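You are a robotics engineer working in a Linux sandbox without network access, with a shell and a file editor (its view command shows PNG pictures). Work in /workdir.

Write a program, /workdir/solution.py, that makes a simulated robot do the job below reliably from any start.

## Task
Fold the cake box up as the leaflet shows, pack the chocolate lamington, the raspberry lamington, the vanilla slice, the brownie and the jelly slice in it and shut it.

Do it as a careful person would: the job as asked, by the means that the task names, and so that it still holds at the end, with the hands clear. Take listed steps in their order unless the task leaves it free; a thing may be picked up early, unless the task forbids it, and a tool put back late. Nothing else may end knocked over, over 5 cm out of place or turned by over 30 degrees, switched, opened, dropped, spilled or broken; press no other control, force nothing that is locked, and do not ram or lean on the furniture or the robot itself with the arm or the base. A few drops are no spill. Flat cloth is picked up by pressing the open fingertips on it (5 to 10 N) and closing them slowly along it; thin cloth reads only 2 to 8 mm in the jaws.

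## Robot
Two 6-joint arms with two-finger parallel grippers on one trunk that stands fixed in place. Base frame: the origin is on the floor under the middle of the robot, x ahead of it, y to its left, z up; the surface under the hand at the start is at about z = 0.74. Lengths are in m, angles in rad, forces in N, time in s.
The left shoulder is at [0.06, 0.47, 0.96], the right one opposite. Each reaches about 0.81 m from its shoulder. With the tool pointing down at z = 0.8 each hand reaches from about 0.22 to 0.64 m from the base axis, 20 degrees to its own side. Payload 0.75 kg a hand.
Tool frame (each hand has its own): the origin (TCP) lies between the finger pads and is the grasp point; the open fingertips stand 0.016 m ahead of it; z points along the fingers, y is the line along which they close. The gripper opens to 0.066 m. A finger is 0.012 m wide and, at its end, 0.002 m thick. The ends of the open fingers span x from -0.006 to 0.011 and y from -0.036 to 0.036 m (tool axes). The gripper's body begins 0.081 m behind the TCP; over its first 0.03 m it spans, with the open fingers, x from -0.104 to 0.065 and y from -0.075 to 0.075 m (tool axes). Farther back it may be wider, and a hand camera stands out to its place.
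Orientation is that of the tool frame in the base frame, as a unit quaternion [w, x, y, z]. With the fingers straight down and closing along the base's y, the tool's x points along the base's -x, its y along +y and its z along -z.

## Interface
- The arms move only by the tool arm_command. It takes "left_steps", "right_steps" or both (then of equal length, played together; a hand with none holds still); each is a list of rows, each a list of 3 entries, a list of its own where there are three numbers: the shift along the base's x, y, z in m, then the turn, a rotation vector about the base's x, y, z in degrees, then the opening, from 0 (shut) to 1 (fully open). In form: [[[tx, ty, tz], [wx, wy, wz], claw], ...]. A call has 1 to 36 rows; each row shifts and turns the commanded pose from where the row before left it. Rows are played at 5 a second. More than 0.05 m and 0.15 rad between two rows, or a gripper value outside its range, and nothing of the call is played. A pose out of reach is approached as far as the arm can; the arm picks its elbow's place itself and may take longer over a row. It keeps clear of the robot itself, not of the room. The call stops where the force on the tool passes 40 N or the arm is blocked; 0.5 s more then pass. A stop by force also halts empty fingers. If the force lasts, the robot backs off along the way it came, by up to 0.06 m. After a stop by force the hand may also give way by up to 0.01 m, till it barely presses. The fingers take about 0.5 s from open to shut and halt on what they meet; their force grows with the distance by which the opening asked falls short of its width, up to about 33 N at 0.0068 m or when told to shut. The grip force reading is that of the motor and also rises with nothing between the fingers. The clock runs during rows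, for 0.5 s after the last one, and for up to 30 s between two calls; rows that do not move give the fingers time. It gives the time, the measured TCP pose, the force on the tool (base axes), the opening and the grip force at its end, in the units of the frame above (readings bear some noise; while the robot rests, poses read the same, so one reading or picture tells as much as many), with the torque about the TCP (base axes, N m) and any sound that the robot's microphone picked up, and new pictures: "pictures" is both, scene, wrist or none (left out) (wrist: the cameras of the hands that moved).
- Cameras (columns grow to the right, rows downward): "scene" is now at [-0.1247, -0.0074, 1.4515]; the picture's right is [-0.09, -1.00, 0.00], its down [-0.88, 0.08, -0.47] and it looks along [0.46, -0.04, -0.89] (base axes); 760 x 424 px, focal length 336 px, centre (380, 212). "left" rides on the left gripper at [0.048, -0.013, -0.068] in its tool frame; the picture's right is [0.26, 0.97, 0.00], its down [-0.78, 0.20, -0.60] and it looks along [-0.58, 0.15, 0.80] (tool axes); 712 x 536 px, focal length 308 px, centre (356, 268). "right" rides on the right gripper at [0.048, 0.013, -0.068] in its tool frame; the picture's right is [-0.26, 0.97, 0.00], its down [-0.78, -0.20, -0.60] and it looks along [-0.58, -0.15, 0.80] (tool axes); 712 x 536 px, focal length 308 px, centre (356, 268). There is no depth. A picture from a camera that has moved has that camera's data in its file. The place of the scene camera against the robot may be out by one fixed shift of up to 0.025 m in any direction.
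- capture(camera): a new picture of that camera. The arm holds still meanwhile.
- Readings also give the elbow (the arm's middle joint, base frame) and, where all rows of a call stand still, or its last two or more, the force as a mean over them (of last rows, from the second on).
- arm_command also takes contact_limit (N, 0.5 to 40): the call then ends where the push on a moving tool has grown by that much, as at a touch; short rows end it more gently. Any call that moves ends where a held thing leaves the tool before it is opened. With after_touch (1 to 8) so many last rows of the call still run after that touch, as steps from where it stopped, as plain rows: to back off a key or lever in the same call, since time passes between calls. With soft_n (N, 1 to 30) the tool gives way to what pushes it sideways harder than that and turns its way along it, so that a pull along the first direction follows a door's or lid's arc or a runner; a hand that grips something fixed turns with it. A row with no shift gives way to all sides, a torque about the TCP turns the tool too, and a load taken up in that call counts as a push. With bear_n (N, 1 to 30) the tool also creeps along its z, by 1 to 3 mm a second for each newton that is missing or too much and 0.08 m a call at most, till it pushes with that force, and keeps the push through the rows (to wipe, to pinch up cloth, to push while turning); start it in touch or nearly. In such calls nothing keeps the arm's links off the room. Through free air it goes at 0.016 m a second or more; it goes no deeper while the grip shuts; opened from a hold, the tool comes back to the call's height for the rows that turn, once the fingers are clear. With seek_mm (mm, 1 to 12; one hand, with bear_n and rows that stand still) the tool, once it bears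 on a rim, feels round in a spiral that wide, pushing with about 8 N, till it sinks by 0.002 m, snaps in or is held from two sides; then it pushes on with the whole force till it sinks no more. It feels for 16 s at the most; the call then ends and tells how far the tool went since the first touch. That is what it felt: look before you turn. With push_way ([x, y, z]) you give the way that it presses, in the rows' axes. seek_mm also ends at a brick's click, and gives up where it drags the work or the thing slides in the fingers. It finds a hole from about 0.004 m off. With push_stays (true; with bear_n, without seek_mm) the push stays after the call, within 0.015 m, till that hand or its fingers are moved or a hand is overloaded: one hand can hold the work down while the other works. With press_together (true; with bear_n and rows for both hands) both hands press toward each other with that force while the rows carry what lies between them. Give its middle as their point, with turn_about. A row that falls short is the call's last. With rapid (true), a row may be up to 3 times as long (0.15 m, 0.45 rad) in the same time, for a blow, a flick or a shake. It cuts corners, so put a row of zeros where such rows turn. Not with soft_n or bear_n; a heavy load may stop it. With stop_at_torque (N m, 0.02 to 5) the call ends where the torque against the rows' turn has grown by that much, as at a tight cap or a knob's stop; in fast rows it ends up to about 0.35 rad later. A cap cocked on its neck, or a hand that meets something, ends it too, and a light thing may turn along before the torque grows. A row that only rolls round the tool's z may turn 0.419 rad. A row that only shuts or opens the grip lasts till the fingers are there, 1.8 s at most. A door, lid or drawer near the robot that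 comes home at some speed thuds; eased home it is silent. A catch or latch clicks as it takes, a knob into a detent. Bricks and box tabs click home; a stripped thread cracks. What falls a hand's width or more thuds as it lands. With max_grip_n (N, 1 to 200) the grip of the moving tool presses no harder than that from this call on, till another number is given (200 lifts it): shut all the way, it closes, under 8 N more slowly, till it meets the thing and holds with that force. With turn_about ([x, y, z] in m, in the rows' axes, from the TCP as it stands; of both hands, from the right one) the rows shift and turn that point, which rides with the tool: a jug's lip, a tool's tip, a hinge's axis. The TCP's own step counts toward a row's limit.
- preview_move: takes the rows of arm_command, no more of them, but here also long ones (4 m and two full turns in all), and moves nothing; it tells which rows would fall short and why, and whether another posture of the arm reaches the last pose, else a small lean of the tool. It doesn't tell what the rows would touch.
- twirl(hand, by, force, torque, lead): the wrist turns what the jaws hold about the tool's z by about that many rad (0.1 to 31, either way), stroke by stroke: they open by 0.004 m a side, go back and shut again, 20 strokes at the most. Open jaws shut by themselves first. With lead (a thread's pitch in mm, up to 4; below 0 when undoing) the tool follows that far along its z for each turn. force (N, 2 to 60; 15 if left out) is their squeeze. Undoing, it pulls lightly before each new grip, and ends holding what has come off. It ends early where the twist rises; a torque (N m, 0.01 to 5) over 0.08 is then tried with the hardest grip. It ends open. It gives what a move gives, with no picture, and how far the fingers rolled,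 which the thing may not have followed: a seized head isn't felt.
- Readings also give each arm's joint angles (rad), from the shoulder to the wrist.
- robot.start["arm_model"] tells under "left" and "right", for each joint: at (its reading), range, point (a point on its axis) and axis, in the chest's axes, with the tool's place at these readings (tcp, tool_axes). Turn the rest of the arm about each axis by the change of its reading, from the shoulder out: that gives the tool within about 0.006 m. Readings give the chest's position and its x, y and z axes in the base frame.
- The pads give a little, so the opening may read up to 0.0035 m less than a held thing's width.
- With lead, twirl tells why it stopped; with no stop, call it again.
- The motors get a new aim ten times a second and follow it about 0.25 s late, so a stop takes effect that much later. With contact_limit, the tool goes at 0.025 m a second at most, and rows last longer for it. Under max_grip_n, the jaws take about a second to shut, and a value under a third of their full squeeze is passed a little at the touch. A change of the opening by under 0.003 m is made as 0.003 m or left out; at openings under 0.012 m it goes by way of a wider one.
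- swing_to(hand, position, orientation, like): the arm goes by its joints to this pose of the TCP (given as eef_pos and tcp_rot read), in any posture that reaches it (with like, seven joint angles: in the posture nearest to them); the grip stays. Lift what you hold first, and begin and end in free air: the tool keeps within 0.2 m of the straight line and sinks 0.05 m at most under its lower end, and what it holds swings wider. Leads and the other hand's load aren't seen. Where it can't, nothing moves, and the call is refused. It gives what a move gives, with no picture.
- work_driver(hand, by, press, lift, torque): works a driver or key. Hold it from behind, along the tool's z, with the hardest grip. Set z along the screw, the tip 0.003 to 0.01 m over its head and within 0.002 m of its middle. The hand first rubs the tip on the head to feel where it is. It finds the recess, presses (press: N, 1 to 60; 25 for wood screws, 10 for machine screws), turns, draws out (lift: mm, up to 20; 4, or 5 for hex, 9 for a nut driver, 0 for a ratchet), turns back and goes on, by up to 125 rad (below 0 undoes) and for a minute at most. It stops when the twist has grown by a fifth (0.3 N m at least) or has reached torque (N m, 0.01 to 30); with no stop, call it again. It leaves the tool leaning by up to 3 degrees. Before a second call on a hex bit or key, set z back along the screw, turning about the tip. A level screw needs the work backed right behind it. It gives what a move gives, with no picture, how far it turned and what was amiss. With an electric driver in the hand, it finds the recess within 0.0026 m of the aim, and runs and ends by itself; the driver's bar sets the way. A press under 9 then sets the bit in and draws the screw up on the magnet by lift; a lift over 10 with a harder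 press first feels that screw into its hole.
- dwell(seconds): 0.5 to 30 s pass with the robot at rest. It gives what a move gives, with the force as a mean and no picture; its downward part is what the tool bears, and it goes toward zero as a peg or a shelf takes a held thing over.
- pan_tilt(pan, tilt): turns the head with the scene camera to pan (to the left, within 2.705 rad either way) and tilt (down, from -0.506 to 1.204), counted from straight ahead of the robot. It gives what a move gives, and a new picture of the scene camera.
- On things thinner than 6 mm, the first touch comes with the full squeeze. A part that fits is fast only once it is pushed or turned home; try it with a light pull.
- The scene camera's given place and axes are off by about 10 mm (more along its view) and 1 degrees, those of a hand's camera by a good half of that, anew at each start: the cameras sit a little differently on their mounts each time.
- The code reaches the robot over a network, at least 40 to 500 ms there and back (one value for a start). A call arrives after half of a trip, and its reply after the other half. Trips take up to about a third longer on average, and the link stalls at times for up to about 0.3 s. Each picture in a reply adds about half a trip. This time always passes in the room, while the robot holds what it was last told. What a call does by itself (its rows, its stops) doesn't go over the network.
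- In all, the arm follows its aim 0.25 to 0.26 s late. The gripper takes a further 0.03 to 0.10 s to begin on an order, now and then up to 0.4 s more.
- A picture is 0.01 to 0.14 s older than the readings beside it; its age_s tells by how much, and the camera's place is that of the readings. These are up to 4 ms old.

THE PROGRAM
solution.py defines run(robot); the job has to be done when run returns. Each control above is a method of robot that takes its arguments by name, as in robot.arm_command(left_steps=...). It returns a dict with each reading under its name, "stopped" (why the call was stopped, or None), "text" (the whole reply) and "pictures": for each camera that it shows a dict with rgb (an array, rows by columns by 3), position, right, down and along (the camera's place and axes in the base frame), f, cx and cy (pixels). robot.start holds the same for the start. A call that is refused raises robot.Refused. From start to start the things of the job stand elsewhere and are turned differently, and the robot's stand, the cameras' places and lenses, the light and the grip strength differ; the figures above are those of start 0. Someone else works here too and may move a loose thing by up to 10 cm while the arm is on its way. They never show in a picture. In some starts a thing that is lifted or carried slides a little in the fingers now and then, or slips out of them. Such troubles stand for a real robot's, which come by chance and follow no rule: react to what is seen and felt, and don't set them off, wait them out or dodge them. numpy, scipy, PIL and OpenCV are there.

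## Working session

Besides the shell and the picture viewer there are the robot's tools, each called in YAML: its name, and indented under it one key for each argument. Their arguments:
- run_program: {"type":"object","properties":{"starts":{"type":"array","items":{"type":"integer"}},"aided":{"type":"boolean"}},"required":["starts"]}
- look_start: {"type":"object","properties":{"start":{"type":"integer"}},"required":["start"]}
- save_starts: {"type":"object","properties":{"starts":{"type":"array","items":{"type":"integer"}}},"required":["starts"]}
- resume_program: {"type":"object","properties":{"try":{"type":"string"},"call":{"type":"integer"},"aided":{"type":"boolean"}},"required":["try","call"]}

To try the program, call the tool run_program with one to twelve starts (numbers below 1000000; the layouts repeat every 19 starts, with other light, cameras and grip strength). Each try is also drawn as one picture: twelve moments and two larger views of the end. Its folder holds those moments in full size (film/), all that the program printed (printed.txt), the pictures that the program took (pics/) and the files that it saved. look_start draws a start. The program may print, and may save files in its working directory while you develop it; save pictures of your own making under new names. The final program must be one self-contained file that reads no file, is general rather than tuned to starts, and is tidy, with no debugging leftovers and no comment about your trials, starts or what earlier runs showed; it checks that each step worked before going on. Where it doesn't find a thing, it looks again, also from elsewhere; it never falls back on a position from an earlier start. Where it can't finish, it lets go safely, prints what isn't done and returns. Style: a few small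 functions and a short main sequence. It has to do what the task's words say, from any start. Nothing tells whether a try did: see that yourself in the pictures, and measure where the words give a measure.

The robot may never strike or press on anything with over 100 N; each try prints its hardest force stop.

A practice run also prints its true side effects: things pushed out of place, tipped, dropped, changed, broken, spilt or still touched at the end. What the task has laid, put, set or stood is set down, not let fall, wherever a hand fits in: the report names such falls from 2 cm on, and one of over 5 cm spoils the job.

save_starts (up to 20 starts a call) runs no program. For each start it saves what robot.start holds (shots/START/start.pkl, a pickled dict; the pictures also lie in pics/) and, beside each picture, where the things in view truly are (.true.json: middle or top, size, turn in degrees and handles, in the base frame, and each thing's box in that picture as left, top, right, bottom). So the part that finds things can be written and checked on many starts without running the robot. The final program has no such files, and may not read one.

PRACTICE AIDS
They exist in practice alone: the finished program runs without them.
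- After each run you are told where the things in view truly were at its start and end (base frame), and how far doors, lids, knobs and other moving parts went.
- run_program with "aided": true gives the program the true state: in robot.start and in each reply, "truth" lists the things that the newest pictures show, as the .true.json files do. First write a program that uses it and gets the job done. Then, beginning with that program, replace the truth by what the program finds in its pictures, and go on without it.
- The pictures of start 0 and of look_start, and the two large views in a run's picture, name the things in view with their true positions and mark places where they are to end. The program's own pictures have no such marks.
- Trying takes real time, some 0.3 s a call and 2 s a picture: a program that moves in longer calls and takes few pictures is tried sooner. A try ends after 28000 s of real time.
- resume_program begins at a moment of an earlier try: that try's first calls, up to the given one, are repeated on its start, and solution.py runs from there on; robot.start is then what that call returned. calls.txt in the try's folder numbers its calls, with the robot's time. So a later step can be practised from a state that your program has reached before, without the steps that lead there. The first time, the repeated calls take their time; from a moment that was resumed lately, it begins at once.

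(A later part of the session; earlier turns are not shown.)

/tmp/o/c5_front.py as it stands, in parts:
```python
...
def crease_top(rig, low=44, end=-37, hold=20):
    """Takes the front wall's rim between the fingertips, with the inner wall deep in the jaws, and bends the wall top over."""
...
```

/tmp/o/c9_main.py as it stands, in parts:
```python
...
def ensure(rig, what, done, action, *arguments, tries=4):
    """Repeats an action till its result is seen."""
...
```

```bash
cd /workdir && cat c9_main.py && cat mk.py && cat dev.py
```

```text
# ---------------------------------------------------------------- the job

def locate(rig):
    """Finds the box and the cakes with the hands out of the way, turning the head if they don't show."""
    rig.park('right')
    rig.park('left')
    for pan in (None, .2, -.2, 0.):
        if pan is not None:
            rig.call('pan_tilt', pan=pan, tilt=1.05)
        picture = rig.capture('scene')
        rig.search(picture)
        rig.note(picture)
        if rig.agreement(picture) > .75 and find_board(rig, picture):
            rig.views = rig.views[:1] + [picture]
            return inspect(rig)
    raise Failed('the box or the board is not to be seen')


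def ensure(rig, what, done, action, *arguments, tries=4):
    """Repeats an action till its result is seen."""
    astray = False
    for left in range(tries, -1, -1):
        try:
            if astray:
                locate(rig)
            astray = False
            if done():
                return
            if left:
                say('\nSTEP', action.__name__, arguments, rig.spy.n)
                action(rig, *arguments)
        except Astray:
            say('ASTRAY')
            astray = True
    raise Failed(what)


def bend(rig, crease, least, action, *arguments):
    ensure(rig, f'the {crease} is not folded', lambda: rig.angle(crease) >= least, action, *arguments)


def fold_sides(rig):
    for side in ('right side', 'left side'):
        bend(rig, side, 77, put_up_side, side)


def fold_front(rig):
    for ear in ('right front ear', 'left front ear'):
        bend(rig, ear, 70, put_in_ear, ear)
    bend(rig, 'front wall', 40, tip_over, 'front wall', 87, 25)
    for side in ('right side', 'left side'):
        if rig.angle(side) < 79:
            bend(rig, side, 76, square, side)
    bend(rig, 'wall top', 25, crease_top)
    ensure(rig, 'the front wall is not locked', lambda: rig.firm, lock_front)


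def fold_back(rig):
    for ear in ('right back ear', 'left back ear'):
        bend(rig, ear, 72, fold_ear, ear)
    bend(rig, 'back wall', 18, tip_over, 'back wall', 84, 0)
    for flap, least in (('right lid wing', 84), ('lid flap', 44), ('left lid wing', 84)):
        bend(rig, flap, least, fold_flap, flap)


def begin(rig):
    rig.x[BOX][:2] = 420, 250
    rig.views = [rig.capture('scene')]
    ensure(rig, 'the box is not to be seen', lambda: 'left' in rig.mount, locate)


def fill(rig):
    ensure(rig, 'the cakes are not to be seen', lambda: all(name in rig.places for name in SLOTS), make_ready)
    ensure(rig, 'a cake is not packed', lambda: all(packed(rig, name) for name in SLOTS), pack_next, tries=24)


def close(rig):
    ensure(rig, 'the lid is not shut', lambda: opening(rig) < 3, shut)
    rig.park('right')
    rig.park('left')


def let_go(rig, hand):
    """Sets down a cake that the hand may hold, opens it and takes it out of the way."""
    try:
        if rig.jaws[hand] == 0 and rig.width(hand) > 25:
            rig.move(hand, (shift(z=15 - rig.tool(hand)[2, 3]) @ rig.tool(hand), 0), mm=5, contact_limit=12)
        rig.grip(hand, 66)
        rig.park(hand)
    except (Failed, rig.robot.Refused):
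        print(f'The {hand} hand could not be taken away.')


def run(robot):
    rig = Rig(robot)
    try:
        for step in (begin, fold_sides, fold_front, fold_back, fill, close):
            step(rig)
    except (Failed, robot.Refused) as reason:
        print(f'Not done: {reason}, so the cakes are not all in a shut box.')
        for hand in OFFSET:
            let_go(rig, hand)
# usage: mk.py [run start call]...   builds solution.py for experiments (optionally with states of earlier tries)
import sys,glob,pickle,base64,os
L=[]; a=sys.argv[1:]
for run,start,call in zip(a[::3],a[1::3],a[2::3]):
    d=f'runs/{int(run):03d}_start{start}'; S=pickle.loads(pickle.load(open(d+'/states.pkl','rb'))[int(call)])
    if os.path.exists(d+'/views.pkl'): V=pickle.load(open(d+'/views.pkl','rb')); S['views']={n:V[n] for n in S['vn']}
    L.append(S); print(d)
st=base64.b64encode(pickle.dumps(L)).decode() if L else ''
s=''.join(open(f).read() for f in sorted(glob.glob('c[0-9]_*.py')))
open('solution.py','w').write(s+f'\nRESUME={st!r}\n'+open('dev.py').read()+open('exp.py').read())
import solution

# ================================================================ development only
import pickle, base64, time
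np.set_printoptions(precision=1, suppress=True, linewidth=200)
SHORT = dict(zip(CREASES, 'RS LS RFE LFE RBE LBE FW WT IW BW LID FL RW LW'.split()))
KEEP = ('clicked', 'x', 'P', 'aim', 'trim', 'going', 'jaws', 'mount', 'firm', 'gains')


class Spy:
    def __init__(s, robot, n0, T):
        s.r, s.n, s.T, s.start, s.Refused, s.log, s.rig = robot, n0, T, robot.start, robot.Refused, {}, None
        s.take(robot.start)

    def take(s, r):
        for t in r.get('truth', []): s.T[t['name']] = t

    def __getattr__(s, name):
        def call(**k):
            if s.rig: s.rig.snap()
            r = getattr(s.r, name)(**k); s.n += 1; s.take(r)
            for l in r['text'].split('\n'):
                if l.strip() and not l.startswith(('taken', 'time_s', 'left_', 'right_', 'chest', 'head pan', 'left joints allow', 'right joints allow', 'stops so far', 'picture')):
                    say(f'  [{s.n}] ' + l.replace('hand out of reach, approached as far as the arm can', 'OOR')[:120])
            return r
        return call


class Dev(Rig):
    def __init__(s, robot):
        st = min(pickle.loads(base64.b64decode(RESUME)), key=lambda S: sum(norm(np.subtract(S['now'][k], robot.start[k])) for k in ('left_eef_pos', 'right_eef_pos', 'left_tcp_rot'))) if RESUME else None
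        spy = Spy(robot, st['n'] if st else 0, st['T'] if st else {})
        s.looks = []; s.seen = {}
        if st:
            spy.start = {**st['now'], **robot.start, 'arm_model': st['now']['arm_model'], 'chest position': st['now']['chest position']}
        super().__init__(spy); spy.rig = s; s.spy = spy
        if st:
            old = st['state'].pop('places'); s.__dict__.update(st['state']); s.__dict__.pop('ceiling', 0)
            if 'gains' not in st['state']: s.gains = {c: 1 for c in ['scene', *s.mount]}
            for k, v in old.items(): s.places[k] = v
            for n, data in st.get('views', {}).items():
                p = Picture({**data, 'rgb': cv2.imdecode(data['rgb'], 1)}, s.gains.get('scene', 1)); p.name = 'scene'; p.n = n; s.views.append(p); s.seen[n] = data

    def snap(s):
        extra = {k: v for k, v in s.__dict__.items() if k in KEEP or k in getattr(Rig, 'MORE', ())}
        extra['places'] = {k: s.places[k] for k in s.places}
        now = {k: v for k, v in s.now.items() if k not in ('pictures', 'truth', 'text')}
        now.update({k: s.spy.start[k] for k in ('arm_model', 'chest position')})
        s.spy.log[s.spy.n] = pickle.dumps(dict(n=s.spy.n, T=s.spy.T, now=now, state=extra, vn=[getattr(p, 'n', None) for p in s.views]))

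    def play(s, *a, **k):
        s.snap(); keep = s.spy.rig; s.spy.rig = None
        try: return super().play(*a, **k)
        finally: s.spy.rig = keep

    def truth(s):
        T = s.spy.T
        if 'cake box' not in T: return np.r_[s.x[BOX][:3], s.x[BOX][5]], s.x[ANGLES]
        b = T['cake box']
        return np.r_[1000 * (np.array(b['centre']) - [0, 0, .7415]), b['yaw']], np.array([T.get('cake box ' + c, {'now': 0})['now'] for c in CREASES])

    def squeeze(self, hand):
        return self.now[hand + '_grasp_force']

    def A(s):
        a, last = s.truth()[1], getattr(s, 'shown', np.zeros(14)); new = abs(a - last) > 1.5; s.shown = np.where(new, a, last)
        return ' '.join(f'{SHORT[c]}={v:.0f}' for c, v, n in zip(CREASES, a, new) if n)

    def st(s, hand, F=None, k=0):
        F = s.box() if F is None else F; p = carry(inv(F) @ s.tool(hand), [0, k * s.width(hand) / 2, 0]); f = F[:3, :3].T @ s.force(hand)
        b = s.truth()[0]; d = carry(inv(s.box()), b[:3])
        return (f' [{s.spy.n}]({p[0]:.0f},{p[1]:.0f},{p[2]:.0f} w{s.width(hand):.0f} g{s.squeeze(hand):.0f} F{f[0]:.0f},{f[1]:.0f},{f[2]:.0f}'
                f' b{d[0]:.0f},{d[1]:.0f},{b[2]:.0f} y{b[3] - s.x[BOX][5]:.0f} {s.A()})')

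    def capture(s, camera):
        p = super().capture(camera); p.n = s.spy.n
        if camera == 'scene': s.seen[p.n] = p.data = {**s.now['pictures'][camera], 'rgb': cv2.imencode('.jpg', s.now['pictures'][camera]['rgb'], [1, 95])[1]}
        s.looks.append(dict(n=s.spy.n, camera=camera, x=s.x.copy(), P=s.P.copy(), mount=dict(s.mount), now={k: v for k, v in s.now.items() if k not in ('text', 'truth')}, T=dict(s.spy.T)))
        s.looks[-1]['now']['pictures'] = {camera: {k: v for k, v in s.now['pictures'][camera].items() if k != 'rgb'}}
        return p

    def note(s, *pictures):
        b, a = s.truth(); d = carry(inv(s.box()), b[:3]); e = s.x[ANGLES]
        say(f' <{s.spy.n}', *[f'{p.name[0]}{s.agreement(p):.2f}' for p in pictures], f'b{d[0]:.0f},{d[1]:.0f} y{b[3] - s.x[BOX][5]:.0f}',
            *[f'{SHORT[c]}={t:.0f}~{v:.0f}' for c, t, v in zip(CREASES, a, e) if abs(t - v) > 3.5 or len(pictures) > 1 and max(abs(t), abs(v)) > 3.5 and c not in s.firm], end='>')
        for p in pictures:
            im = np.ascontiguousarray(np.clip(p.rgb[..., ::-1], 0, 255).astype(np.uint8))
            _, _, uv, _, inner = p.edge_points(s.camera(p), s.frames())
            for u, i in zip(uv, inner): cv2.circle(im, tuple(np.round(u).astype(int)), int(p.near), (255, 0, 0) if i else (255, 0, 255), -1)
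            cv2.imwrite(f'see_{p.n:03d}_{p.name}.jpg', im)

    def done(s):
        s.snap(); pickle.dump({n: s.seen[n] for n in {k for b in s.spy.log.values() for k in pickle.loads(b)['vn']} if n in s.seen}, open('views.pkl', 'wb')); pickle.dump(s.spy.log, open('states.pkl', 'wb')); pickle.dump((s.spy.start['arm_model'], s.looks), open('looks.pkl', 'wb'))


LEVEL, LOG = 1, None
def say(*a, level=1, **k):
    if level <= LEVEL: print(*a, **k, file=LOG, flush=True)


def run(robot):
    global LOG
    LOG = open('log.txt', 'w')
    rig = Dev(robot); t0 = time.time(); print(time.strftime('%X'))
    try: trial(rig)
    except Failed as e: print('FAILED', e)
    finally: rig.done(); rig.shown = np.zeros(14); print(rig.A(), 'real', round(time.time() - t0), 'cpu', round(time.process_time()), 'calls', rig.spy.n)
```

```bash
cd /workdir && grep -n -A3 "STEP crease_top\|STEP lock_front" runs/080_start2029/log.txt | cut -c1-1500; ls runs/080_start2029 | head -30; cat w9.py
```

```text
34:STEP crease_top () 245
35-arrange [406.4 360.4] -> [406.4 360.4] 1 [0]
36- <247 s0.99 b0,0 y0> <248 l1.00 b-0,0 y0>top  [256](1,-131,42 w3 g14 F4,-3,-1 b-0,0,0 y0 RS=77 LS=84 RFE=79 FW=49) [257](-2,-133,43 w3 g15 F6,-5,-1 b-0,0,0 y0 ) [258](-1,-133,46 w4 g14 F4,-3,3 b-0,0,0 y0 ) [259](-1,-133,46 w4 g14 F2,-2,8 b-0,0,0 y0 ) [261](-2,-132,49 w3 g12 F-6,3,1 b-0,0,0 y0 )judge 984:50,37,3 828:52,22,1 771:73,-11,-11 994:50,45,-6
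37- <265 s0.99 l0.99 b0,0 y0 RS=80~80 LS=81~81 RFE=80~80 LFE=80~80 FW=50~50 WT=45~45 IW=-6~-6>
38:STEP lock_front () 265
39-arrange [401.4 351.2] -> [401.4 351.2] 3 [0]
40- <267 s0.99 b0,0 y0> <268 l0.99 b0,0 y0>lock  [272](-0,-179,106 w66 g0 F6,-4,-2 b0,0,0 y0 RS=79 LS=81 FW=51 WT=44 IW=-5) [273](2,-147,99 w65 g0 F5,-4,0 b0,0,0 y0 ) [274](2,-127,94 w65 g0 F4,-3,1 b0,0,0 y0 ) [275](2,-107,89 w65 g0 F5,-4,1 b0,0,0 y0 ) [276](1,-89,80 w66 g0 F-6,2,5 b0,0,0 y0 ) [277](1,-71,71 w65 g0 F-5,1,4 b0,0,0 y0 ) [278](1,-51,65 w66 g0 F-4,2,3 b0,0,0 y0 ) [279](2,-48,52 w62 g0 F-2,-2,14 b0,0,0 y0 ) [280](1,-37,53 w59 g0 F0,-1,0 b0,0,0 y0 ) [281](2,-38,47 w61 g4 F-1,3,15 b0,0,0 y0 ) [282](-0,-36,47 w59 g0 F-1,1,1 b0,0,0 y0 ) [283](1,-44,40 w60 g1 F-0,2,6 b0,0,0 y0 ) [284](-1,-47,32 w54 g1 F1,2,5 b0,0,0 y0 ) [285](-3,-54,26 w44 g1 F3,-1,6 b0,0,0 y0 ) [286](-3,-59,21 w32 g1 F1,1,4 b0,0,0 y0 )  [287] stopped in row 2 (left hand): the held thing left the tool; the commanded pose is now the measured one
41- [288](-4,-67,16 w21 g2 F-4,1,6 b0,0,0 y0 )  [289] stopped in row 4 (left hand): the held thing left the tool; the commanded pose is now the measured one
--
44:STEP lock_front () 313
calls.txt
film
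film.png
log.txt
looks.pkl
pics
printed.txt
see_004_scene.jpg
see_006_left.jpg
see_008_scene.jpg
see_009_left.jpg
see_021_scene.jpg
see_022_left.jpg
see_024_scene.jpg
see_025_left.jpg
see_038_scene.jpg
see_039_left.jpg
see_041_scene.jpg
see_042_left.jpg
see_047_left.jpg
see_063_scene.jpg
see_064_left.jpg
see_066_scene.jpg
see_067_left.jpg
see_082_scene.jpg
see_083_left.jpg
see_085_scene.jpg
see_086_left.jpg
see_099_scene.jpg
see_100_left.jpg
from lk import *
def tab(run,st):
    d=f'runs/{run:03d}_start{st}'; t=open(d+'/log.txt').read(); m=re.search(r'lock\s+\[(\d+)\]',t); r=re.search(r'rock\s+\[(\d+)\]',t); c=re.search(r'top\s+\[(\d+)\]',t)
    if not (m and r): return
    S=pickle.load(open(d+'/states.pkl','rb'))
    def A(n):
        T=pickle.loads(S[n])['T']; return [round(T.get('cake box '+c,{'now':0})['now']) for c in ROLL]
    n0,n1=int(m[1]),int(r[1]); g=pickle.loads(S[n1])['now']['left_grasp_force']
    print(st,f'g{g:.0f} leans',len(re.findall('rock  ',t)),'crease',max(A(n)[1] for n in range(int(c[1]),n0) if n in S),'roll',' '.join('%d/%d'%tuple(A(n)[1:]) for n in range(n0+7,n1+1) if n in S))
for run in (77,70):
  for d in sorted(glob.glob(f'runs/{run:03d}_start*')): tab(run,int(d.split('start')[1]))
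```

```bash
cd /workdir && cat c4_fold.py && ls runs/080_start2023/film
```

```text
# ---------------------------------------------------------------- folding with one hand

class Jaws:
    """Poses of a hand that closes across a crease, in that crease's frame (x out along the flat panel, z up)."""

    def __init__(self, rig, frame, hand='left', camera_side=(-1, 1, 0), skew=0.):
        self.rig, self.frame, self.hand = rig, frame, hand
        self.flip, self.skew = np.sign(self.F[:3, 1] @ camera_side), skew

    @property
    def F(self):
        return self.frame()

    def at(self, x, z, lean=0., jaws=66., finger=0, y=0.):
        """Waypoint with the outer (1) or inner (-1) fingertip, or their middle (0), at x, y, z; the hand leans outward."""
        T = self.F @ shift(x, y, z) @ turn(Y, lean) @ shift(-finger * jaws / 2, 0, 4.5 * abs(sin(self.skew)))
        return T @ turn(X, self.skew) @ turn(Z, -90 * self.flip) @ DOWN, jaws

    def tip(self, finger):
        return carry(inv(self.F) @ self.rig.tool(self.hand), finger * self.flip * self.rig.width(self.hand) / 2 * Y)

    def lean(self):
        z = (inv(self.F) @ self.rig.tool(self.hand))[:3, 2]
        return np.degrees(np.arctan2(-z[0], -z[2]))

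    def torque(self):
        return self.F[:3, 1] @ self.rig.now[self.hand + '_wrist_torque']

    def swept(self, x, z, lean, about, degrees):
        """The hand's poses, from where it is, as it shifts and leans about a point."""
        F, here = self.F, self.rig.tool(self.hand)
        about = self.tip(0) if about is None else np.asarray(about, float)
        return [F @ shift(x * u, 0, z * u) @ turn(Y, lean * u, about) @ inv(F) @ here
                for u in np.linspace(0, 1, int(abs(lean) / degrees - .01) + 2)]

    def step(self, x=0., z=0., lean=0., about=None, degrees=6., **options):
        """Shifts and leans the hand's aim, so that a push that it exerts is kept."""
        rig, hand = self.rig, self.hand
        way = [rig.arms[hand].forward(q)[0] for q in rig.solve(hand, self.swept(x, z, lean, about, degrees))]
        aim = nudge(rig.aim[hand], -rig.trim[hand])
        return rig.play({hand: [(nudge(aim, gap(way[0], T)), rig.jaws[hand]) for T in way[1:]]}, degrees=8, **options)

    def go(self, x=0., z=0., lean=0., about=None, degrees=6., **options):
        """Shifts and leans the hand from where it is."""
        jaws = self.rig.jaws[self.hand]
        return self.rig.move(self.hand, *[(T, jaws) for T in self.swept(x, z, lean, about, degrees)[1:]], degrees=8, **options)

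    def leave(self, mm=70.):
        """Draws the hand back along its fingers."""
        return self.go(mm * sin(self.lean()), mm * cos(self.lean()), mm=15)


def inward(rig, hand):
    """Which way along a crease the middle of the box lies."""
    return np.sign(carry(inv(hand.F), rig.box()[:3, 3])[1])


def pinch_ear(rig, ear):
    """Raises a flat ear a little: one fingertip holds the side down, the other lifts the ear's end by friction."""
    hand = Jaws(rig, lambda: rig.hinge(ear))
    y = 4 * inward(rig, hand)
    approach(rig, hand.at(64, 50, 5.5, finger=1, y=y)[0])
    rig.settle('left', *hand.at(62, 9, 5.5, finger=1, y=y))
    rig.look('left')
    rig.settle('left', *hand.at(60.5, 3.5, 5.5, finger=1, y=y))
    rig.press('left', *hand.at(60.5, 0, 5.5, finger=1, y=y), 26)
    least = hand.torque()
    say('pinch', rig.st('left', hand.F, hand.flip), f'L{hand.lean():.1f} T{least:.2f}', end='')
    for n in range(12):
        hand.step(lean=-(1.5 if n == 0 else .5))
        least = min(least, hand.torque())
        if hand.torque() > least + .45:
            break
    say(' n', n, rig.st('left', hand.F, hand.flip), f'L{hand.lean():.1f} T{hand.torque():.2f}')
    rig.grip('left', 0, 8)
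    say(rig.st('left', hand.F, hand.flip), end='')
    hand.step(lean=.8 * rig.angle(ear) - 43, about=hand.tip(-1), degrees=6)
    say(rig.st('left', hand.F, hand.flip), end='')
    rig.grip('left', 66)
    hand.go(z=50, lean=30)
    rig.judge(*[{ear: angle} for angle in (18, 0, 30)])


def raise_side(rig, side, ear, skew, tilt=54):
    """Takes the raised ear edge to edge and bends the side up by it."""
    hand = Jaws(rig, lambda: rig.hinge(side), skew=skew)
    e = rig.angle(ear)
    y = (93 + 38 * cos(e)) * np.sign((inv(hand.F) @ rig.hinge(ear))[1, 3])
    approach(rig, hand.at(27, 45, y=y)[0], 50)
    rig.settle('left', *hand.at(27, 21, y=y))
    for z in max(5., 38 * sin(e) - 5) - np.array([0, 1.5, 3]):
        rig.settle('left', *hand.at(27, z, y=y), .7)
        say('edge', rig.st('left', hand.F), end='')
        rig.grip('left', 0, 25)
        say(rig.st('left', hand.F), end='')
        if rig.width('left') > 40:
            break
        rig.move('left', hand.at(27, z + 12, jaws=0, y=y), hand.at(27, z + 12, y=y))
    else:
        return rig.judge(*[{ear: angle} for angle in (0, 7, 14)])
    hand.go(z=4, lean=-tilt, about=(0, 0, 0))
    say(rig.st('left', hand.F), end='')
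    rig.wait(5)
    hand.go(z=3, lean=.5 * tilt, about=(0, 0, 0))
    say(rig.st('left', hand.F), end='')
    held = rig.width('left') > 40
    rig.grip('left', 58)
    hand.leave(50)
    rig.expect(side, 26, 1)
    rig.judge(*[{}] if held else [{side: angle, ear: e} for angle in (26, 12, 0, 40)])


def forked(hand, length, depth, angle, lean=None, jaws=0., out=0., back=0.):
    """Waypoint at which a panel at this angle has its edge so deep on the outer finger, and the jaws shut on it."""
    lean = min(12, 87 - angle) if lean is None else lean
    up, across, normal = (np.array([sin(a), cos(a)]) for a in (lean, lean + 90, -angle))
    edge = length * np.array([cos(angle), sin(angle)]) - 1.5 * normal
    tip = edge + (back - depth) * up + (out - .095 * depth) * across
    width = (3 + (edge - tip) @ normal) / sin(angle + lean)
    return hand.at(*tip, lean, jaws or width, 1)[0], jaws


def fork(rig, hand, length, depth, start, end, hold):
    """Draws a panel whose edge lies on the outer finger into the jaws, bends it over and lets it come back."""
    rig.move('left', *[forked(hand, length, depth, a) for a in np.linspace(start, end, 18)], degrees=6, max_grip_n=200)
    say(rig.st('left', hand.F, hand.flip), end='')
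    rig.wait(hold)
    rest = set_after(end - 4, hold)
    rig.move('left', *[forked(hand, length, depth, a, 87 - a) for a in np.linspace(end, rest, 10)[1:]], degrees=7)
    say(rig.st('left', hand.F, hand.flip), end='')
    return rest


def fold_side(rig, side, skew, end=144, hold=30):
    """Catches the edge of a side that stands a little off the table, and folds it."""
    hand = Jaws(rig, lambda: rig.hinge(side), skew=skew)
    approach(rig, forked(hand, 53, 0, rig.angle(side), 12, 66, 8, 28)[0], 50)
    start = rig.angle(side)
    depth = min(30, (53 * sin(start) - .5) / cos(12))
    jaws = min(66, depth / np.tan(np.radians(start + 12)) + 26)
    rig.settle('left', *forked(hand, 53, depth, start, 12, jaws, 6, depth + 8))
    rig.settle('left', *forked(hand, 53, depth, start, 12, jaws, 5, 2), tries=1)
    rig.settle('left', *forked(hand, 53, depth, start, 12, jaws), tries=1)
    say(f'fold d{depth:.0f}', rig.st('left', hand.F, hand.flip), end='')
    rig.move('left', forked(hand, 53, depth, start, 12, jaws - 20), forked(hand, 53, depth, start), mm=3)
    say(rig.st('left', hand.F, hand.flip), end='')
    fork(rig, hand, 53, depth, start, end, hold)
    rig.grip('left', 36)
    hand.leave(depth + 30)
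    rig.judge(*[{side: angle} for angle in (82, 66, 48, start)])


def put_up_side(rig, side):
    """Takes a side on toward upright from wherever it stands. A skewed hand keeps the wrist from straightening."""
    hands = {skew: Jaws(rig, lambda: rig.hinge(side), skew=skew) for skew in (0, 10, -10, 18, -18)}
    ears = [name for name in CREASES if PANELS[name][0] == side]
    ears = [max(ears, key=rig.angle)] if max(map(rig.angle, ears)) > 7 else ears

    def raising(ear, hand):
        across, y = Jaws(rig, lambda: rig.hinge(ear)), 130 * np.sign((inv(hand.F) @ rig.hinge(ear))[1, 3])
        way = [across.at(28, 0, 6), across.at(18, 21, -40)] + [hand.at(27 * cos(a), 5 + 27 * sin(a), -a, y=y) for a in (0, 25, 36, 45, 54)]
        return [waypoint[0] for waypoint in way]

    tasks = [{skew: [forked(hand, 53, 24, a)[0] for a in (26, 75, 100, 112, 124, 134, 144)] for skew, hand in hands.items()}]
    if rig.angle(side) < 17:
        tasks.append({(ear, skew): raising(ear, hand) for skew, hand in hands.items() for ear in ears})
    cost = near(345 if 'right' in side else 420, 320, heading(rig.box()[:3, 0]))
    skew, *start = arrange(rig, cost, *[('left', task) for task in tasks])
    for ear, slant in start:
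        for _ in range(2):
            if rig.angle(ear) < 11:
                pinch_ear(rig, ear)
        if rig.angle(ear) >= 6:
            raise_side(rig, side, ear, slant)
    if rig.angle(side) >= 17:
        fold_side(rig, side, skew)
00_0s.png
01_105s.png
02_257s.png
03_476s.png
04_716s.png
05_826s.png
06_941s.png
07_1003s.png
08_1140s.png
09_1383s.png
10_1425s.png
11_1529s.png
```

```bash
cd /workdir && sed -n 1,200p c1_geo.py | grep -n -A22 "^PANELS" ; grep -n -A8 "def set_after" c1_geo.py; grep -h -A2 "STEP crease_top" runs/077_start*/log.txt | grep -o "top  .*judge" | cut -c1-700 | head -8; sed -n 40,44p runs/080_start2029/log.txt | cut -c1-200; tail -c 2500 runs/082_start2029/log.txt
```

```text
90:PANELS = {
91-    'base': (None, (0, 0), 0, rectangle(-91.5, 91.5, -96.5, 96.5)),
92-    'right side': ('base', (91.5, 0), 0, SIDE),
93-    'left side': ('base', (-91.5, 0), 180, mirrored(SIDE)),
94-    'right front ear': ('right side', (118.5, -93), -90, EAR),
95-    'left front ear': ('left side', (-118.5, -93), -90, mirrored(EAR)),
96-    'right back ear': ('right side', (118.5, 93), 90, mirrored(EAR, 1, -1)),
97-    'left back ear': ('left side', (-118.5, 93), 90, mirrored(EAR, -1, -1)),
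98-    'front wall': ('base', (0, -96.5), -90, rectangle(-91.5, 91.5, -149.5, -96.5)),
99-    'wall top': ('front wall', (0, -149.5), -90, rectangle(-88.5, 88.5, -156.5, -149.5)),
100-    'inner wall': ('wall top', (0, -156.5), -90, INNER + mirrored(INNER)),
101-    'back wall': ('base', (0, 96.5), 90, rectangle(-91.5, 91.5, 96.5, 150)),
102-    'lid': ('back wall', (0, 150), 90, rectangle(-87, 87, 150, 333)),
103-    'lid flap': ('lid', (0, 333), 90, [(78, 333), (67, 377), (-67, 377), (-78, 333)]),
104-    'right lid wing': ('lid', (87, 257), 0, WING),
105-    'left lid wing': ('lid', (-87, 257), 180, mirrored(WING)),
106-}
107-NAMES = list(PANELS)
108-CREASES = NAMES[1:]
109-
110-
111-def flat_hinge(name):
112-    """Frame on a crease of the flat blank: x out along the panel, z up."""
148:def set_after(angle, hold=0.):
149-    """Where a crease comes to rest after it was bent to this angle and held for so many seconds."""
150-    return np.maximum(0., (.6 + .003 * hold) * (angle - 15))
top  [310](-0,-129,42 w2 g15 F4,-7,-0 b-3,5,0 y0 LS=83 LFE=81 BW=0) [311](-1,-133,43 w3 g16 F5,-4,-0 b-5,-0,0 y1 FW=52 WT=11 IW=3) [312](-1,-131,46 w4 g13 F5,-2,3 b-5,-0,0 y1 LS=81 FW=55 WT=30 IW=8) [313](-0,-131,45 w3 g14 F2,-1,8 b-5,-0,0 y1 FW=53 WT=61) [315](-1,-129,49 w3 g12 F-6,4,0 b-8,-2,1 y2 FW=58 WT=41 IW=2)judge
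top  [229](0,-128,43 w2 g14 F5,-7,-1 b2,-2,0 y-1 LS=82 LFE=81 BW=0) [230](-0,-130,44 w3 g15 F4,-5,0 b-0,-5,0 y0 LS=81 FW=53 WT=11 IW=3) [231](-0,-130,46 w4 g14 F4,-3,2 b1,-6,0 y0 FW=55 WT=30 IW=8) [232](-1,-131,44 w4 g13 F2,-1,8 b1,-6,0 y0 FW=52 WT=61) [234](-1,-131,50 w3 g12 F-4,3,1 b-3,-12,1 y1 LS=79 FW=58 WT=41 IW=2)judge
top  [242](0,-128,41 w2 g14 F3,-3,1 b-4,8,0 y1 LS=83 LFE=82 BW=0) [243](-1,-132,41 w3 g16 F5,-4,1 b-7,6,0 y1 WT=12 IW=5) [244](-1,-130,43 w4 g14 F3,-1,2 b-7,6,0 y1 FW=51 WT=33 IW=9) [245](-1,-130,43 w4 g13 F2,-1,7 b-7,6,0 y1 WT=62) [247](-1,-130,49 w2 g12 F-5,2,1 b-10,-0,0 y2 RS=80 RFE=81 FW=58 WT=42 IW=2)judge
top  [272](1,-131,43 w3 g12 F-1,3,-1 b11,-0,0 y-0 LS=85 LFE=83 BW=0) [273](-1,-132,43 w3 g15 F4,-4,0 b8,-2,0 y1 FW=50 WT=12 IW=4) [274](-0,-131,45 w4 g17 F4,-2,1 b8,-3,0 y1 RS=80 FW=52 WT=32 IW=8) [275](-1,-131,45 w4 g16 F1,-1,6 b8,-3,0 y1 WT=62) [277](-0,-132,50 w3 g13 F-5,2,2 b6,-10,0 y2 LS=84 RFE=80 FW=57 WT=42 IW=2)judge
top  [261](1,-128,43 w2 g14 F-1,1,1 b7,-3,0 y0 LS=84 LFE=82 BW=0) [262](-1,-132,42 w3 g16 F5,-4,0 b5,-6,0 y0 WT=12 IW=4) [263](0,-130,45 w4 g14 F6,-3,3 b5,-7,0 y0 LS=82 FW=54 WT=31 IW=8) [264](0,-131,45 w4 g14 F3,-2,9 b5,-7,0 y0 RS=79 FW=52 WT=60) [266](-1,-130,49 w3 g12 F-6,4,1 b2,-11,0 y1 RFE=81 FW=57 WT=41 IW=2)judge
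top  [266](-1,-131,42 w3 g15 F-4,5,2 b-2,9,0 y2 RS=84 LS=82 RFE=82 LFE=80 BW=0) [267](-2,-135,42 w3 g16 F5,-5,1 b-4,5,0 y2 WT=12 IW=4) [268](-2,-134,44 w4 g16 F5,-3,1 b-3,4,0 y2 RS=82 FW=52 WT=32 IW=9) [269](-2,-134,43 w4 g15 F1,-1,8 b-2,3,0 y1 FW=50 WT=63) [271](-2,-132,48 w3 g13 F-6,4,1 b-2,0,0 y1 RS=80 LS=79 FW=58 WT=42 IW=2)judge
top  [220](1,-130,43 w3 g14 F-4,2,1 b-2,4,0 y0 RS=84 LS=82 RFE=82 LFE=81 BW=0) [221](-0,-131,41 w3 g16 F6,-4,0 b-5,4,0 y0 WT=13 IW=5) [222](0,-130,43 w4 g14 F5,-2,2 b-4,3,0 y0 RS=82 WT=34 IW=10) [223](0,-131,42 w3 g13 F4,-2,8 b-4,2,0 y0 RFE=80 FW=48 WT=64) [225](-1,-131,46 w3 g12 F-4,3,1 b-8,-2,0 y1 FW=55 WT=44 IW=2)judge
top  [247](-0,-126,41 w3 g14 F1,-0,1 b5,1,0 y-1 RS=82 LS=85 RFE=81 LFE=83 BW=0) [248](0,-131,44 w3 g16 F5,-4,1 b4,-8,0 y-1 RS=81 FW=58 WT=10) [249](2,-131,46 w5 g15 F4,-1,5 b4,-11,0 y0 RFE=83 FW=62 WT=28 IW=4) [250](3,-133,46 w5 g13 F4,-2,11 b4,-11,0 y0 LS=83 FW=59 WT=65) [252](-1,-129,50 w3 g13 F-4,2,-1 b1,-7,1 y0 WT=40 IW=1)judge
 <267 s0.99 b0,0 y0> <268 l0.99 b0,0 y0>lock  [272](-0,-179,106 w66 g0 F6,-4,-2 b0,0,0 y0 RS=79 LS=81 FW=51 WT=44 IW=-5) [273](2,-147,99 w65 g0 F5,-4,0 b0,0,0 y0 ) [274](2,-127,94 w65 g0 F4,-3,1 b0,0,
 [288](-4,-67,16 w21 g2 F-4,1,6 b0,0,0 y0 )  [289] stopped in row 4 (left hand): the held thing left the tool; the commanded pose is now the measured one
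 [290](-4,-74,11 w10 g2 F1,-2,1 b0,0,0 y0 )rock  [292](-5,-74,10 w12 g22 F5,-3,3 b0,0,0 y0 )rock  [293](-5,-76,11 w17 g22 F3,-3,5 b0,0,0 y0 )rock  [294](-3,-76,13 w21 g22 F1,-3,7 b0,0,0 y0 )rock  [295
 <313 s0.98 l1.00 b-0,-0 y0 RS=83~83 LS=84~84 RFE=80~80 LFE=80~80 FW=54~54 WT=50~50 IW=54~54>
STEP lock_front () 313
start [290] FW89.9 WT70.1 IW108.7 tab y-88.8 z4.7 L-1.6 tip y-87.6 z11.0 w10.2 g2 F1 bz-0.5 yaw0.8 
grip [291] FW90.1 WT71.1 IW109.1 tab y-90.1 z4.6 L-1.1 tip y-88.1 z11.0 w8.3 g22 F1 bz0.5 yaw0.8 
lean [292] FW90.4 WT71.6 IW108.6 tab y-90.0 z4.5 L-5.9 tip y-88.4 z10.2 w9.0 g22 F5 bz-0.5 yaw0.8 
lean [293] FW90.5 WT72.2 IW107.9 tab y-89.9 z4.4 L-11.1 tip y-89.2 z9.1 w12.2 g22 F4 bz0.5 yaw0.8 
lean [294] FW90.5 WT72.8 IW107.3 tab y-89.9 z4.3 L-17.2 tip y-88.9 z7.1 w17.3 g22 F5 bz0.5 yaw-0.2 
lean [295] FW90.5 WT73.0 IW107.1 tab y-89.9 z4.3 L-22.1 tip y-88.6 z7.7 w21.1 g22 F6 bz1.5 yaw0.8 
lean [296] FW90.5 WT73.0 IW107.2 tab y-90.0 z4.3 L-26.2 tip y-89.4 z8.0 w23.7 g22 F8 bz2.5 yaw0.8 
ease [297] FW89.9 WT64.5 IW110.0 tab y-85.2 z5.6 L-26.1 tip y-84.1 z6.3 w29.4 g3 F0 bz0.5 yaw0.8 
shut [298] FW90.5 WT65.1 IW114.7 tab y-89.9 z5.2 L-26.0 tip y-88.5 z7.6 w23.7 g22 F3 bz1.5 yaw0.8 
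ease [299] FW89.9 WT61.8 IW112.4 tab y-85.1 z5.9 L-26.3 tip y-84.7 z6.6 w29.1 g3 F0 bz1.5 yaw-0.2 
shut [300] FW90.5 WT62.7 IW117.0 tab y-90.0 z5.5 L-25.9 tip y-89.4 z7.3 w23.4 g22 F4 bz1.5 yaw-0.2 
ease [301] FW90.0 WT60.2 IW114.9 tab y-86.0 z6.0 L-26.1 tip y-85.4 z6.4 w28.2 g3 F-0 bz1.5 yaw-0.2 
shut [302] FW90.5 WT61.6 IW118.0 tab y-89.9 z5.6 L-26.2 tip y-89.5 z7.7 w23.4 g22 F4 bz1.5 yaw-0.2 
down [303] FW90.5 WT61.6 IW118.0 tab y-89.9 z5.6 L-26.2 tip y-89.8 z4.0 w24.0 g22 F8 bz-0.5 yaw-0.2 
down [304] FW90.5 WT61.5 IW118.1 tab y-89.9 z5.6 L-26.3 tip y-89.8 z3.9 w24.0 g22 F17 bz-0.5 yaw-0.2 
down [305] FW90.5 WT61.5 IW118.1 tab y-89.9 z5.6 L-26.5 tip y-89.9 z3.7 w24.3 g22 F25 bz-0.5 yaw-0.2 
down [306] FW90.5 WT61.5 IW118.1 tab y-89.9 z5.6 L-26.7 tip y-90.2 z3.6 w24.3 g22 F27 bz-0.5 yaw-0.2 
```

View /workdir/runs/080_start2023/film.png

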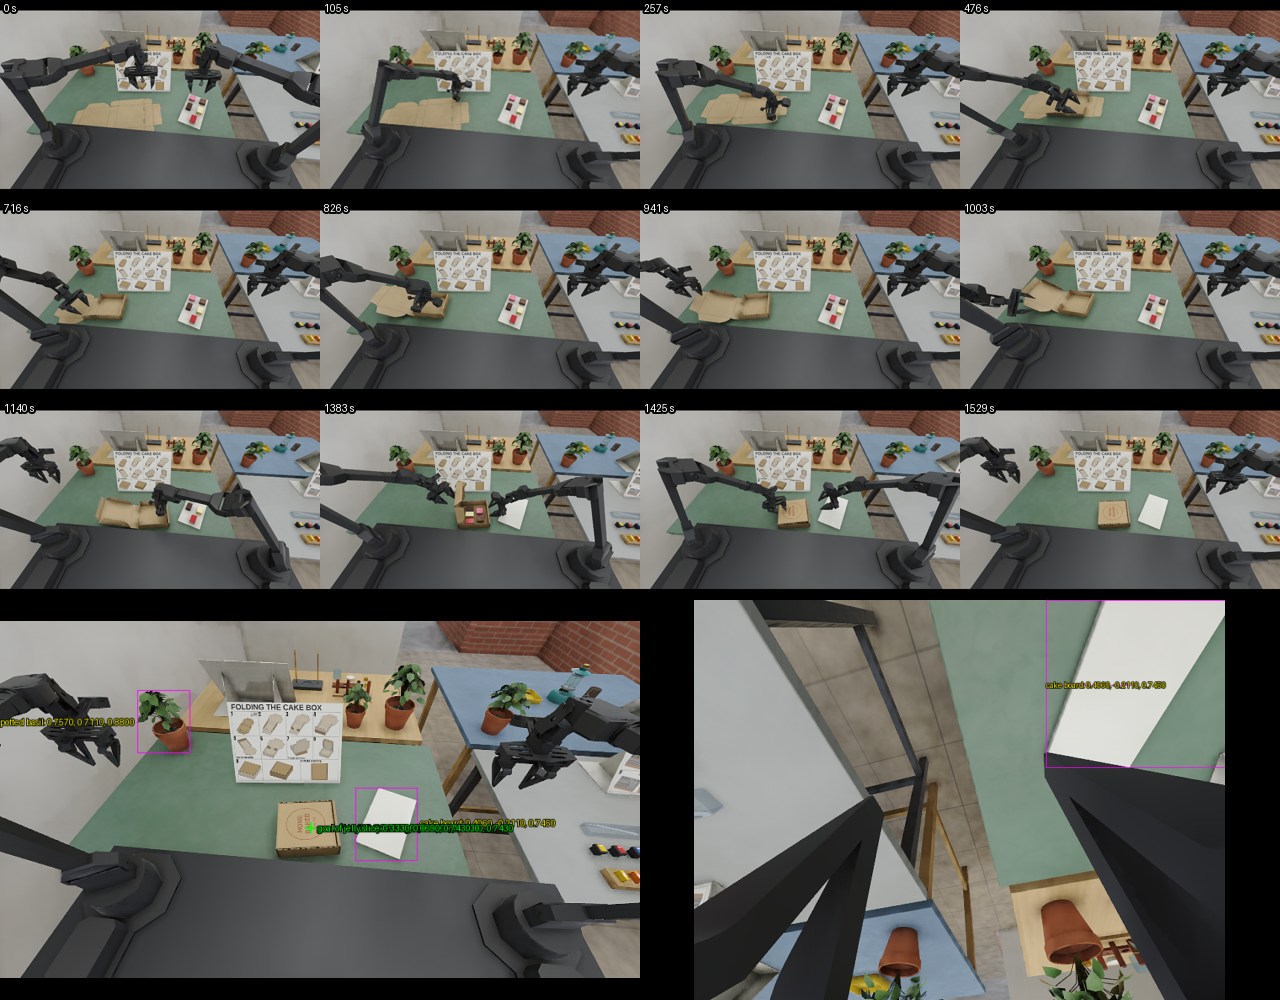

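```bash
cd /workdir && python3 -c "
import cv2,glob,numpy as np
ims=[]
for s in (2017,2023,2026,2024):
    f=sorted(glob.glob(f'runs/080_start{s}/film/*.png'))[-1]; im=cv2.imread(f); print(f,im.shape)
    h,w=im.shape[:2]
    ims.append(cv2.resize(im[int(h*.42):int(h*.75),int(w*.35):int(w*.65)],None,fx=3,fy=3,interpolation=cv2.INTER_CUBIC))
cv2.imwrite('/tmp/e.png',np.vstack([np.hstack(ims[:2]),np.hstack(ims[2:])]))
"; cat c8_shut.py
```

```text
runs/080_start2017/film/11_1646s.png (400, 640, 3)
runs/080_start2023/film/11_1529s.png (400, 640, 3)
runs/080_start2026/film/11_1650s.png (400, 640, 3)
runs/080_start2024/film/11_1468s.png (400, 640, 3)


# ---------------------------------------------------------------- shutting the lid

LID = ('back wall', 'lid', 'lid flap')


def abreast(rig, point, lean):
    """Pose of the right hand in front of the box, with the upper corners of both fingertips side by side at this point."""
    return rig.box() @ shift(*point) @ turn(Z, 90) @ turn(Y, -lean) @ DOWN @ shift(4.8)


def on_lid(rig, panel, y, off, *angles):
    """A point on the outside of the lid or its flap, with the back wall, the lid and the flap at these angles."""
    frames = rig.bent(dict(zip(LID, angles)))
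    return carry(inv(rig.box()) @ frames[panel], (0, y, -1.5 - off))


def astride(rig, wall, lid, y, off=0.):
    """Waypoint with one left fingertip on the lid's back and, once that is low enough, the other behind the back wall."""
    tip = on_lid(rig, 'lid', y, off, wall, lid)
    reach = np.array([0, 98, 40]) - tip
    lean, jaws = min(38, -heading(reach[1:]) % 360), min(66, norm(reach))
    return rig.box() @ shift(*tip) @ turn(X, -lean) @ shift(y=jaws / 2 + 1) @ DOWN, jaws


def sweep(rig):
    """The left fingertip's way, for astride. It slides toward the hinge as it pushes, so that its friction holds the box down.

    A lid that has sprung open again is pushed next to its crease, which would otherwise give way before the back wall.
    """
    wall, lid = rig.angle('back wall'), rig.angle('lid')
    if lid > 25:
        return [(wall, lid, 200, 45), (wall, lid, 167, 15), (wall, lid, 165, 0), (90, min(lid + 6, 60), 165, 0), (90, 64, 207, 0)]
    return [(wall, lid, 375, 30), (wall, lid, 340, 22), (wall, lid, 324, 0), (max(wall, 55), lid + 2, 314, 0),
            (86, max(lid + 4, 10), 290, 0), (90, max(lid + 8, 25), 250, 0), (90, 46, 212, 0), (90, 64, 207, 0)]


def push_lid(rig, way):
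    for a, b in zip(way, way[1:]):
        rig.move('left', *[astride(rig, *state) for state in np.linspace(a, b, 5)], mm=12)
        say(rig.st('left'), end='')


def lower_lid(rig, lean):
    """Swings the lid most of the way down with the left hand, while the right keeps the box from sliding."""
    rig.park('left')
    rig.travel('right', abreast(rig, (0, -150, 100), lean), height=100)
    rig.disturbed(6, 1.5)
    rig.look('scene')
    rig.look('right')
    rig.settle('right', abreast(rig, (0, -110, 42), lean), 66, 2)
    rig.move('right', (abreast(rig, (0, -99, 42), lean), 66))
    say('stop', lean, rig.st('right'), end='')
    above, *way = sweep(rig)
    rig.travel('left', *astride(rig, *above))
    rig.settle('left', *astride(rig, *way[0]), 2)
    if rig.angle('lid') <= 25:
        push_lid(rig, way[:4])
        rig.judge(*[{'back wall': wall, 'lid': lid} for wall, lid in ((86, 9), (65, 33), (45, 56))], hand='right')
        way = sweep(rig)[1:] if rig.angle('lid') > 25 else way[3:]
    push_lid(rig, way[:-1])
    rig.move('right', (abreast(rig, (0, -140, 70), lean), 66))
    push_lid(rig, way[-2:])


def follow(rig, **goals):
    """Moves the hands to a waypoint each, and makes up half of what they fall short on the next move."""
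    rig.play({hand: rig.as_read(hand, [goal]) for hand, goal in goals.items()}, mm=5)
    for hand, goal in goals.items():
        error = gap(rig.tool(hand), goal[0])[:3]
        rig.trim[hand][:3] += .5 * error
        say(hand[0], *error.round().astype(int), end=' ')
    say(rig.st(max(goals))[1:], end=' ')


def poise_lid(rig, lean, lid=66):
    """Holds the lid at this angle, as seen from the front. Gives by how much it lags behind the left fingertip."""
    rig.move('right', (abreast(rig, (0, -150, 115), lean), 66), mm=20)
    lag = 0.
    for _ in range(3):
        for _ in range(3):
            follow(rig, left=(*astride(rig, 90, lid + lag, 207), -4 * Z))
        rig.expect('back wall', 89.5, 1)
        rig.expect('lid', lid, 5)
        rig.expect('lid flap', rig.angle('lid flap'), 8)
        rig.disturbed(4, 1)
        rig.look('scene')
        rig.look('right')
        error = 90 + lid - rig.angle('back wall') - rig.angle('lid')
        lag = np.clip(lag + error, -10, 10)
        say(f'lag {lag:.1f}', end=' ')
        if abs(error) < 2:
            break
    return lag


def tuck_flap(rig, lean, lag):
    """The right fingertips bend the flap in and lead it down inside the front wall, while the left hand lowers the lid.

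    Tells whether it is seen to be inside.
    """
    rest, ahead = rig.angle('lid flap'), rig.box()[:3, 1]
    for lid, flap, along, off in ((66, rest, 27, 25), (66, rest, 27, 8), (66, rest + 4, 27, 0), (66, 84, 27, 0), (67, 97, 27, 0),
                                  (68, 104, 27, 0), (71, 105, 27, 0), (74, 105, 26, 0), (77, 103, 24, 0), (80, 100, 21, 0),
                                  (82, 97, 17, 0), (82, 92, 17, 10)):
        push = ahead * 2.2 * max(0, flap - rest) / along * (not off)
        follow(rig, left=(*astride(rig, 90, lid + lag, 207), -push - 4 * Z),
               right=(abreast(rig, on_lid(rig, 'lid flap', 333 + along, off, 90, lid, flap), lean), 66, push))
    rig.move('right', (abreast(rig, (0, -115, 80), lean), 66), (abreast(rig, (0, -150, 115), lean), 66))
    follow(rig, left=(*astride(rig, 90, 82 + lag, 207), -4 * Z))
    rig.expect('back wall', 89, 1)
    rig.judge(*[{'lid': 83, 'lid flap': flap} for flap in (92, 56, 40)], hand='right')
    return rig.angle('lid flap') > 76


def swing_shut(rig, lean):
    """Lowers the lid, tucks its flap in, and holds it down till its crease has eased."""
    lower_lid(rig, lean)
    ahead = rig.box()[:3, 1]
    for _ in range(4):
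        lag = poise_lid(rig, lean)
        if tuck_flap(rig, lean, lag):
            for lid in (87, 90, 90):
                follow(rig, left=(*astride(rig, 90, lid + lag, 207), -5 * Z - 2 * ahead))
            rig.wait(30)
            break
    rig.move('left', *[(nudge(rig.tool('left'), np.r_[back * ahead + up * Z, 0, 0, 0]), 66) for back, up in ((20, 40), (110, 110))])
    say(rig.st('left'), end='')


def press_lid(rig, lean):
    """Presses a lid whose flap is in down till it is level, and keeps it there till its crease has eased."""
    rig.park('left')
    rig.travel('right', abreast(rig, (0, -62, 110), lean))
    rig.settle('right', abreast(rig, (0, -62, 100), lean), 66, 2)
    for z in (66, 58, 55, 55):
        follow(rig, right=(abreast(rig, (0, -62, z + 9.6 * sin(lean)), lean), 66))
    rig.wait(30)
    rig.move('right', *[(abreast(rig, point, lean), 66) for point in ((0, -62, 80), (0, -150, 115))])
    say(rig.st('right'), end='')


def opening(rig):
    return 180 - rig.angle('back wall') - rig.angle('lid')


def shut(rig):
    _, lean = arrange(rig, lambda place: max(0, 335 - place[0, 3]) / 3, *shutting(rig), bother=9)
    outcomes = [dict(zip(LID, angles)) for angles in ((89, 89, 90), (89, 81, 88), (88, 68, 62), (70, 55, 60), (53, 53, 60), (40, 30, 60))]
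    if opening(rig) > 14:
        swing_shut(rig, lean)
        rig.judge(*outcomes, hand='right')
    if opening(rig) <= 14:
        press_lid(rig, lean)
        rig.judge(*outcomes, hand='right')


def shutting(rig):
    """What the two hands have to reach to shut the lid."""
    left = [astride(rig, *angles)[0] for angles in sweep(rig)[2::2] + [(90, 88, 207)]]
    return ('left', {0: left}), ('right', {lean: [abreast(rig, (0, y, 85), lean) for y in (-150, -55)] for lean in (45, 55)})


def stretch(rig):
    """A cost for places of the box: how far the hands must stretch to take each cake straight to its slot."""
    def cost(place):
        far = [min(max(norm((p - arm.shoulder)[:2]) for p in (rig.places[name][:3, 3], carry(place, (*xy, 0))))
                   for arm in rig.arms.values()) for name, xy in SLOTS.items()]
        return np.clip(np.subtract(far, 640) / 15, 0, 5).sum() + max(0, 335 - place[0, 3]) / 3
    return cost
```

View /tmp/e.png

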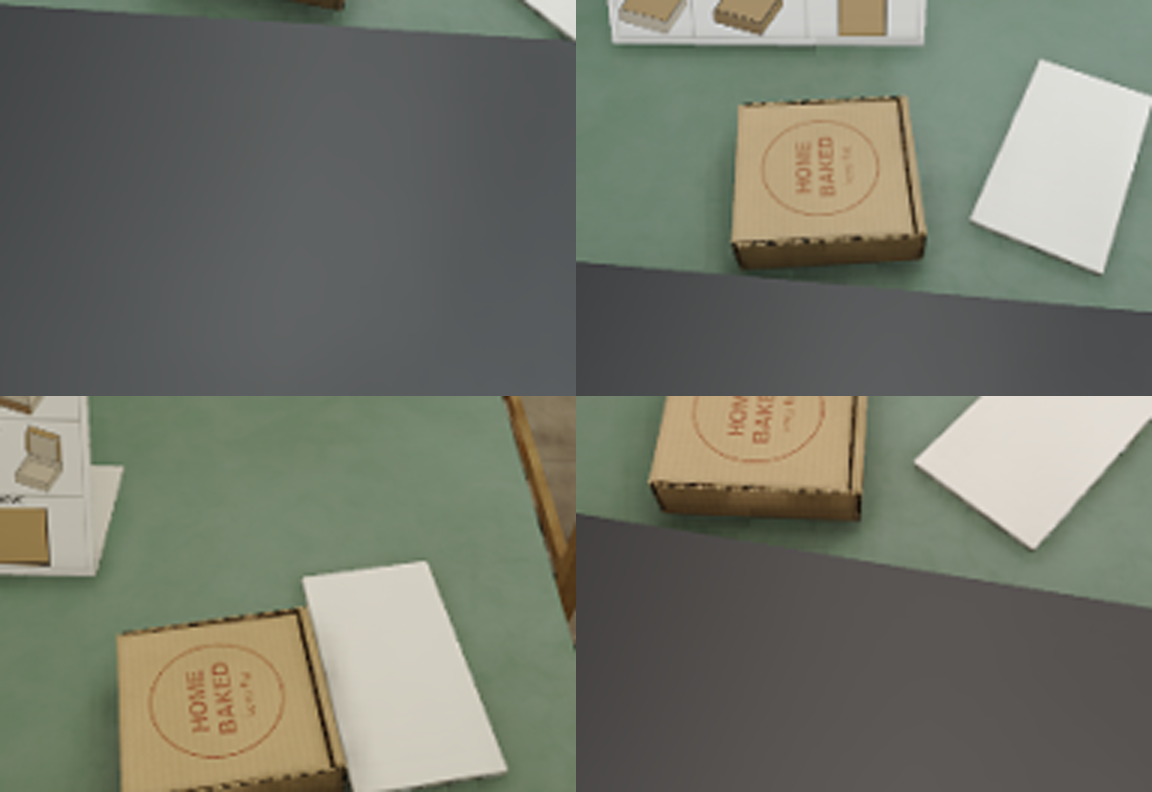

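```bash
cd /workdir && python3 -c "
import cv2,glob
im=cv2.imread(sorted(glob.glob('runs/080_start2017/film/*.png'))[-1]); cv2.imwrite('/tmp/e.png',cv2.resize(im[60:220,220:440],None,fx=3,fy=3,interpolation=cv2.INTER_CUBIC))"
cat > exp.py <<'E'

def trial(rig):
    crease_top(rig, 44, -56, 20)
    ensure(rig, 'the front wall is not locked', lambda: rig.firm, lock_front, tries=1)
    print('DONE')
E
python3 mk.py 80 2029 245
```

```text
runs/080_start2029
```

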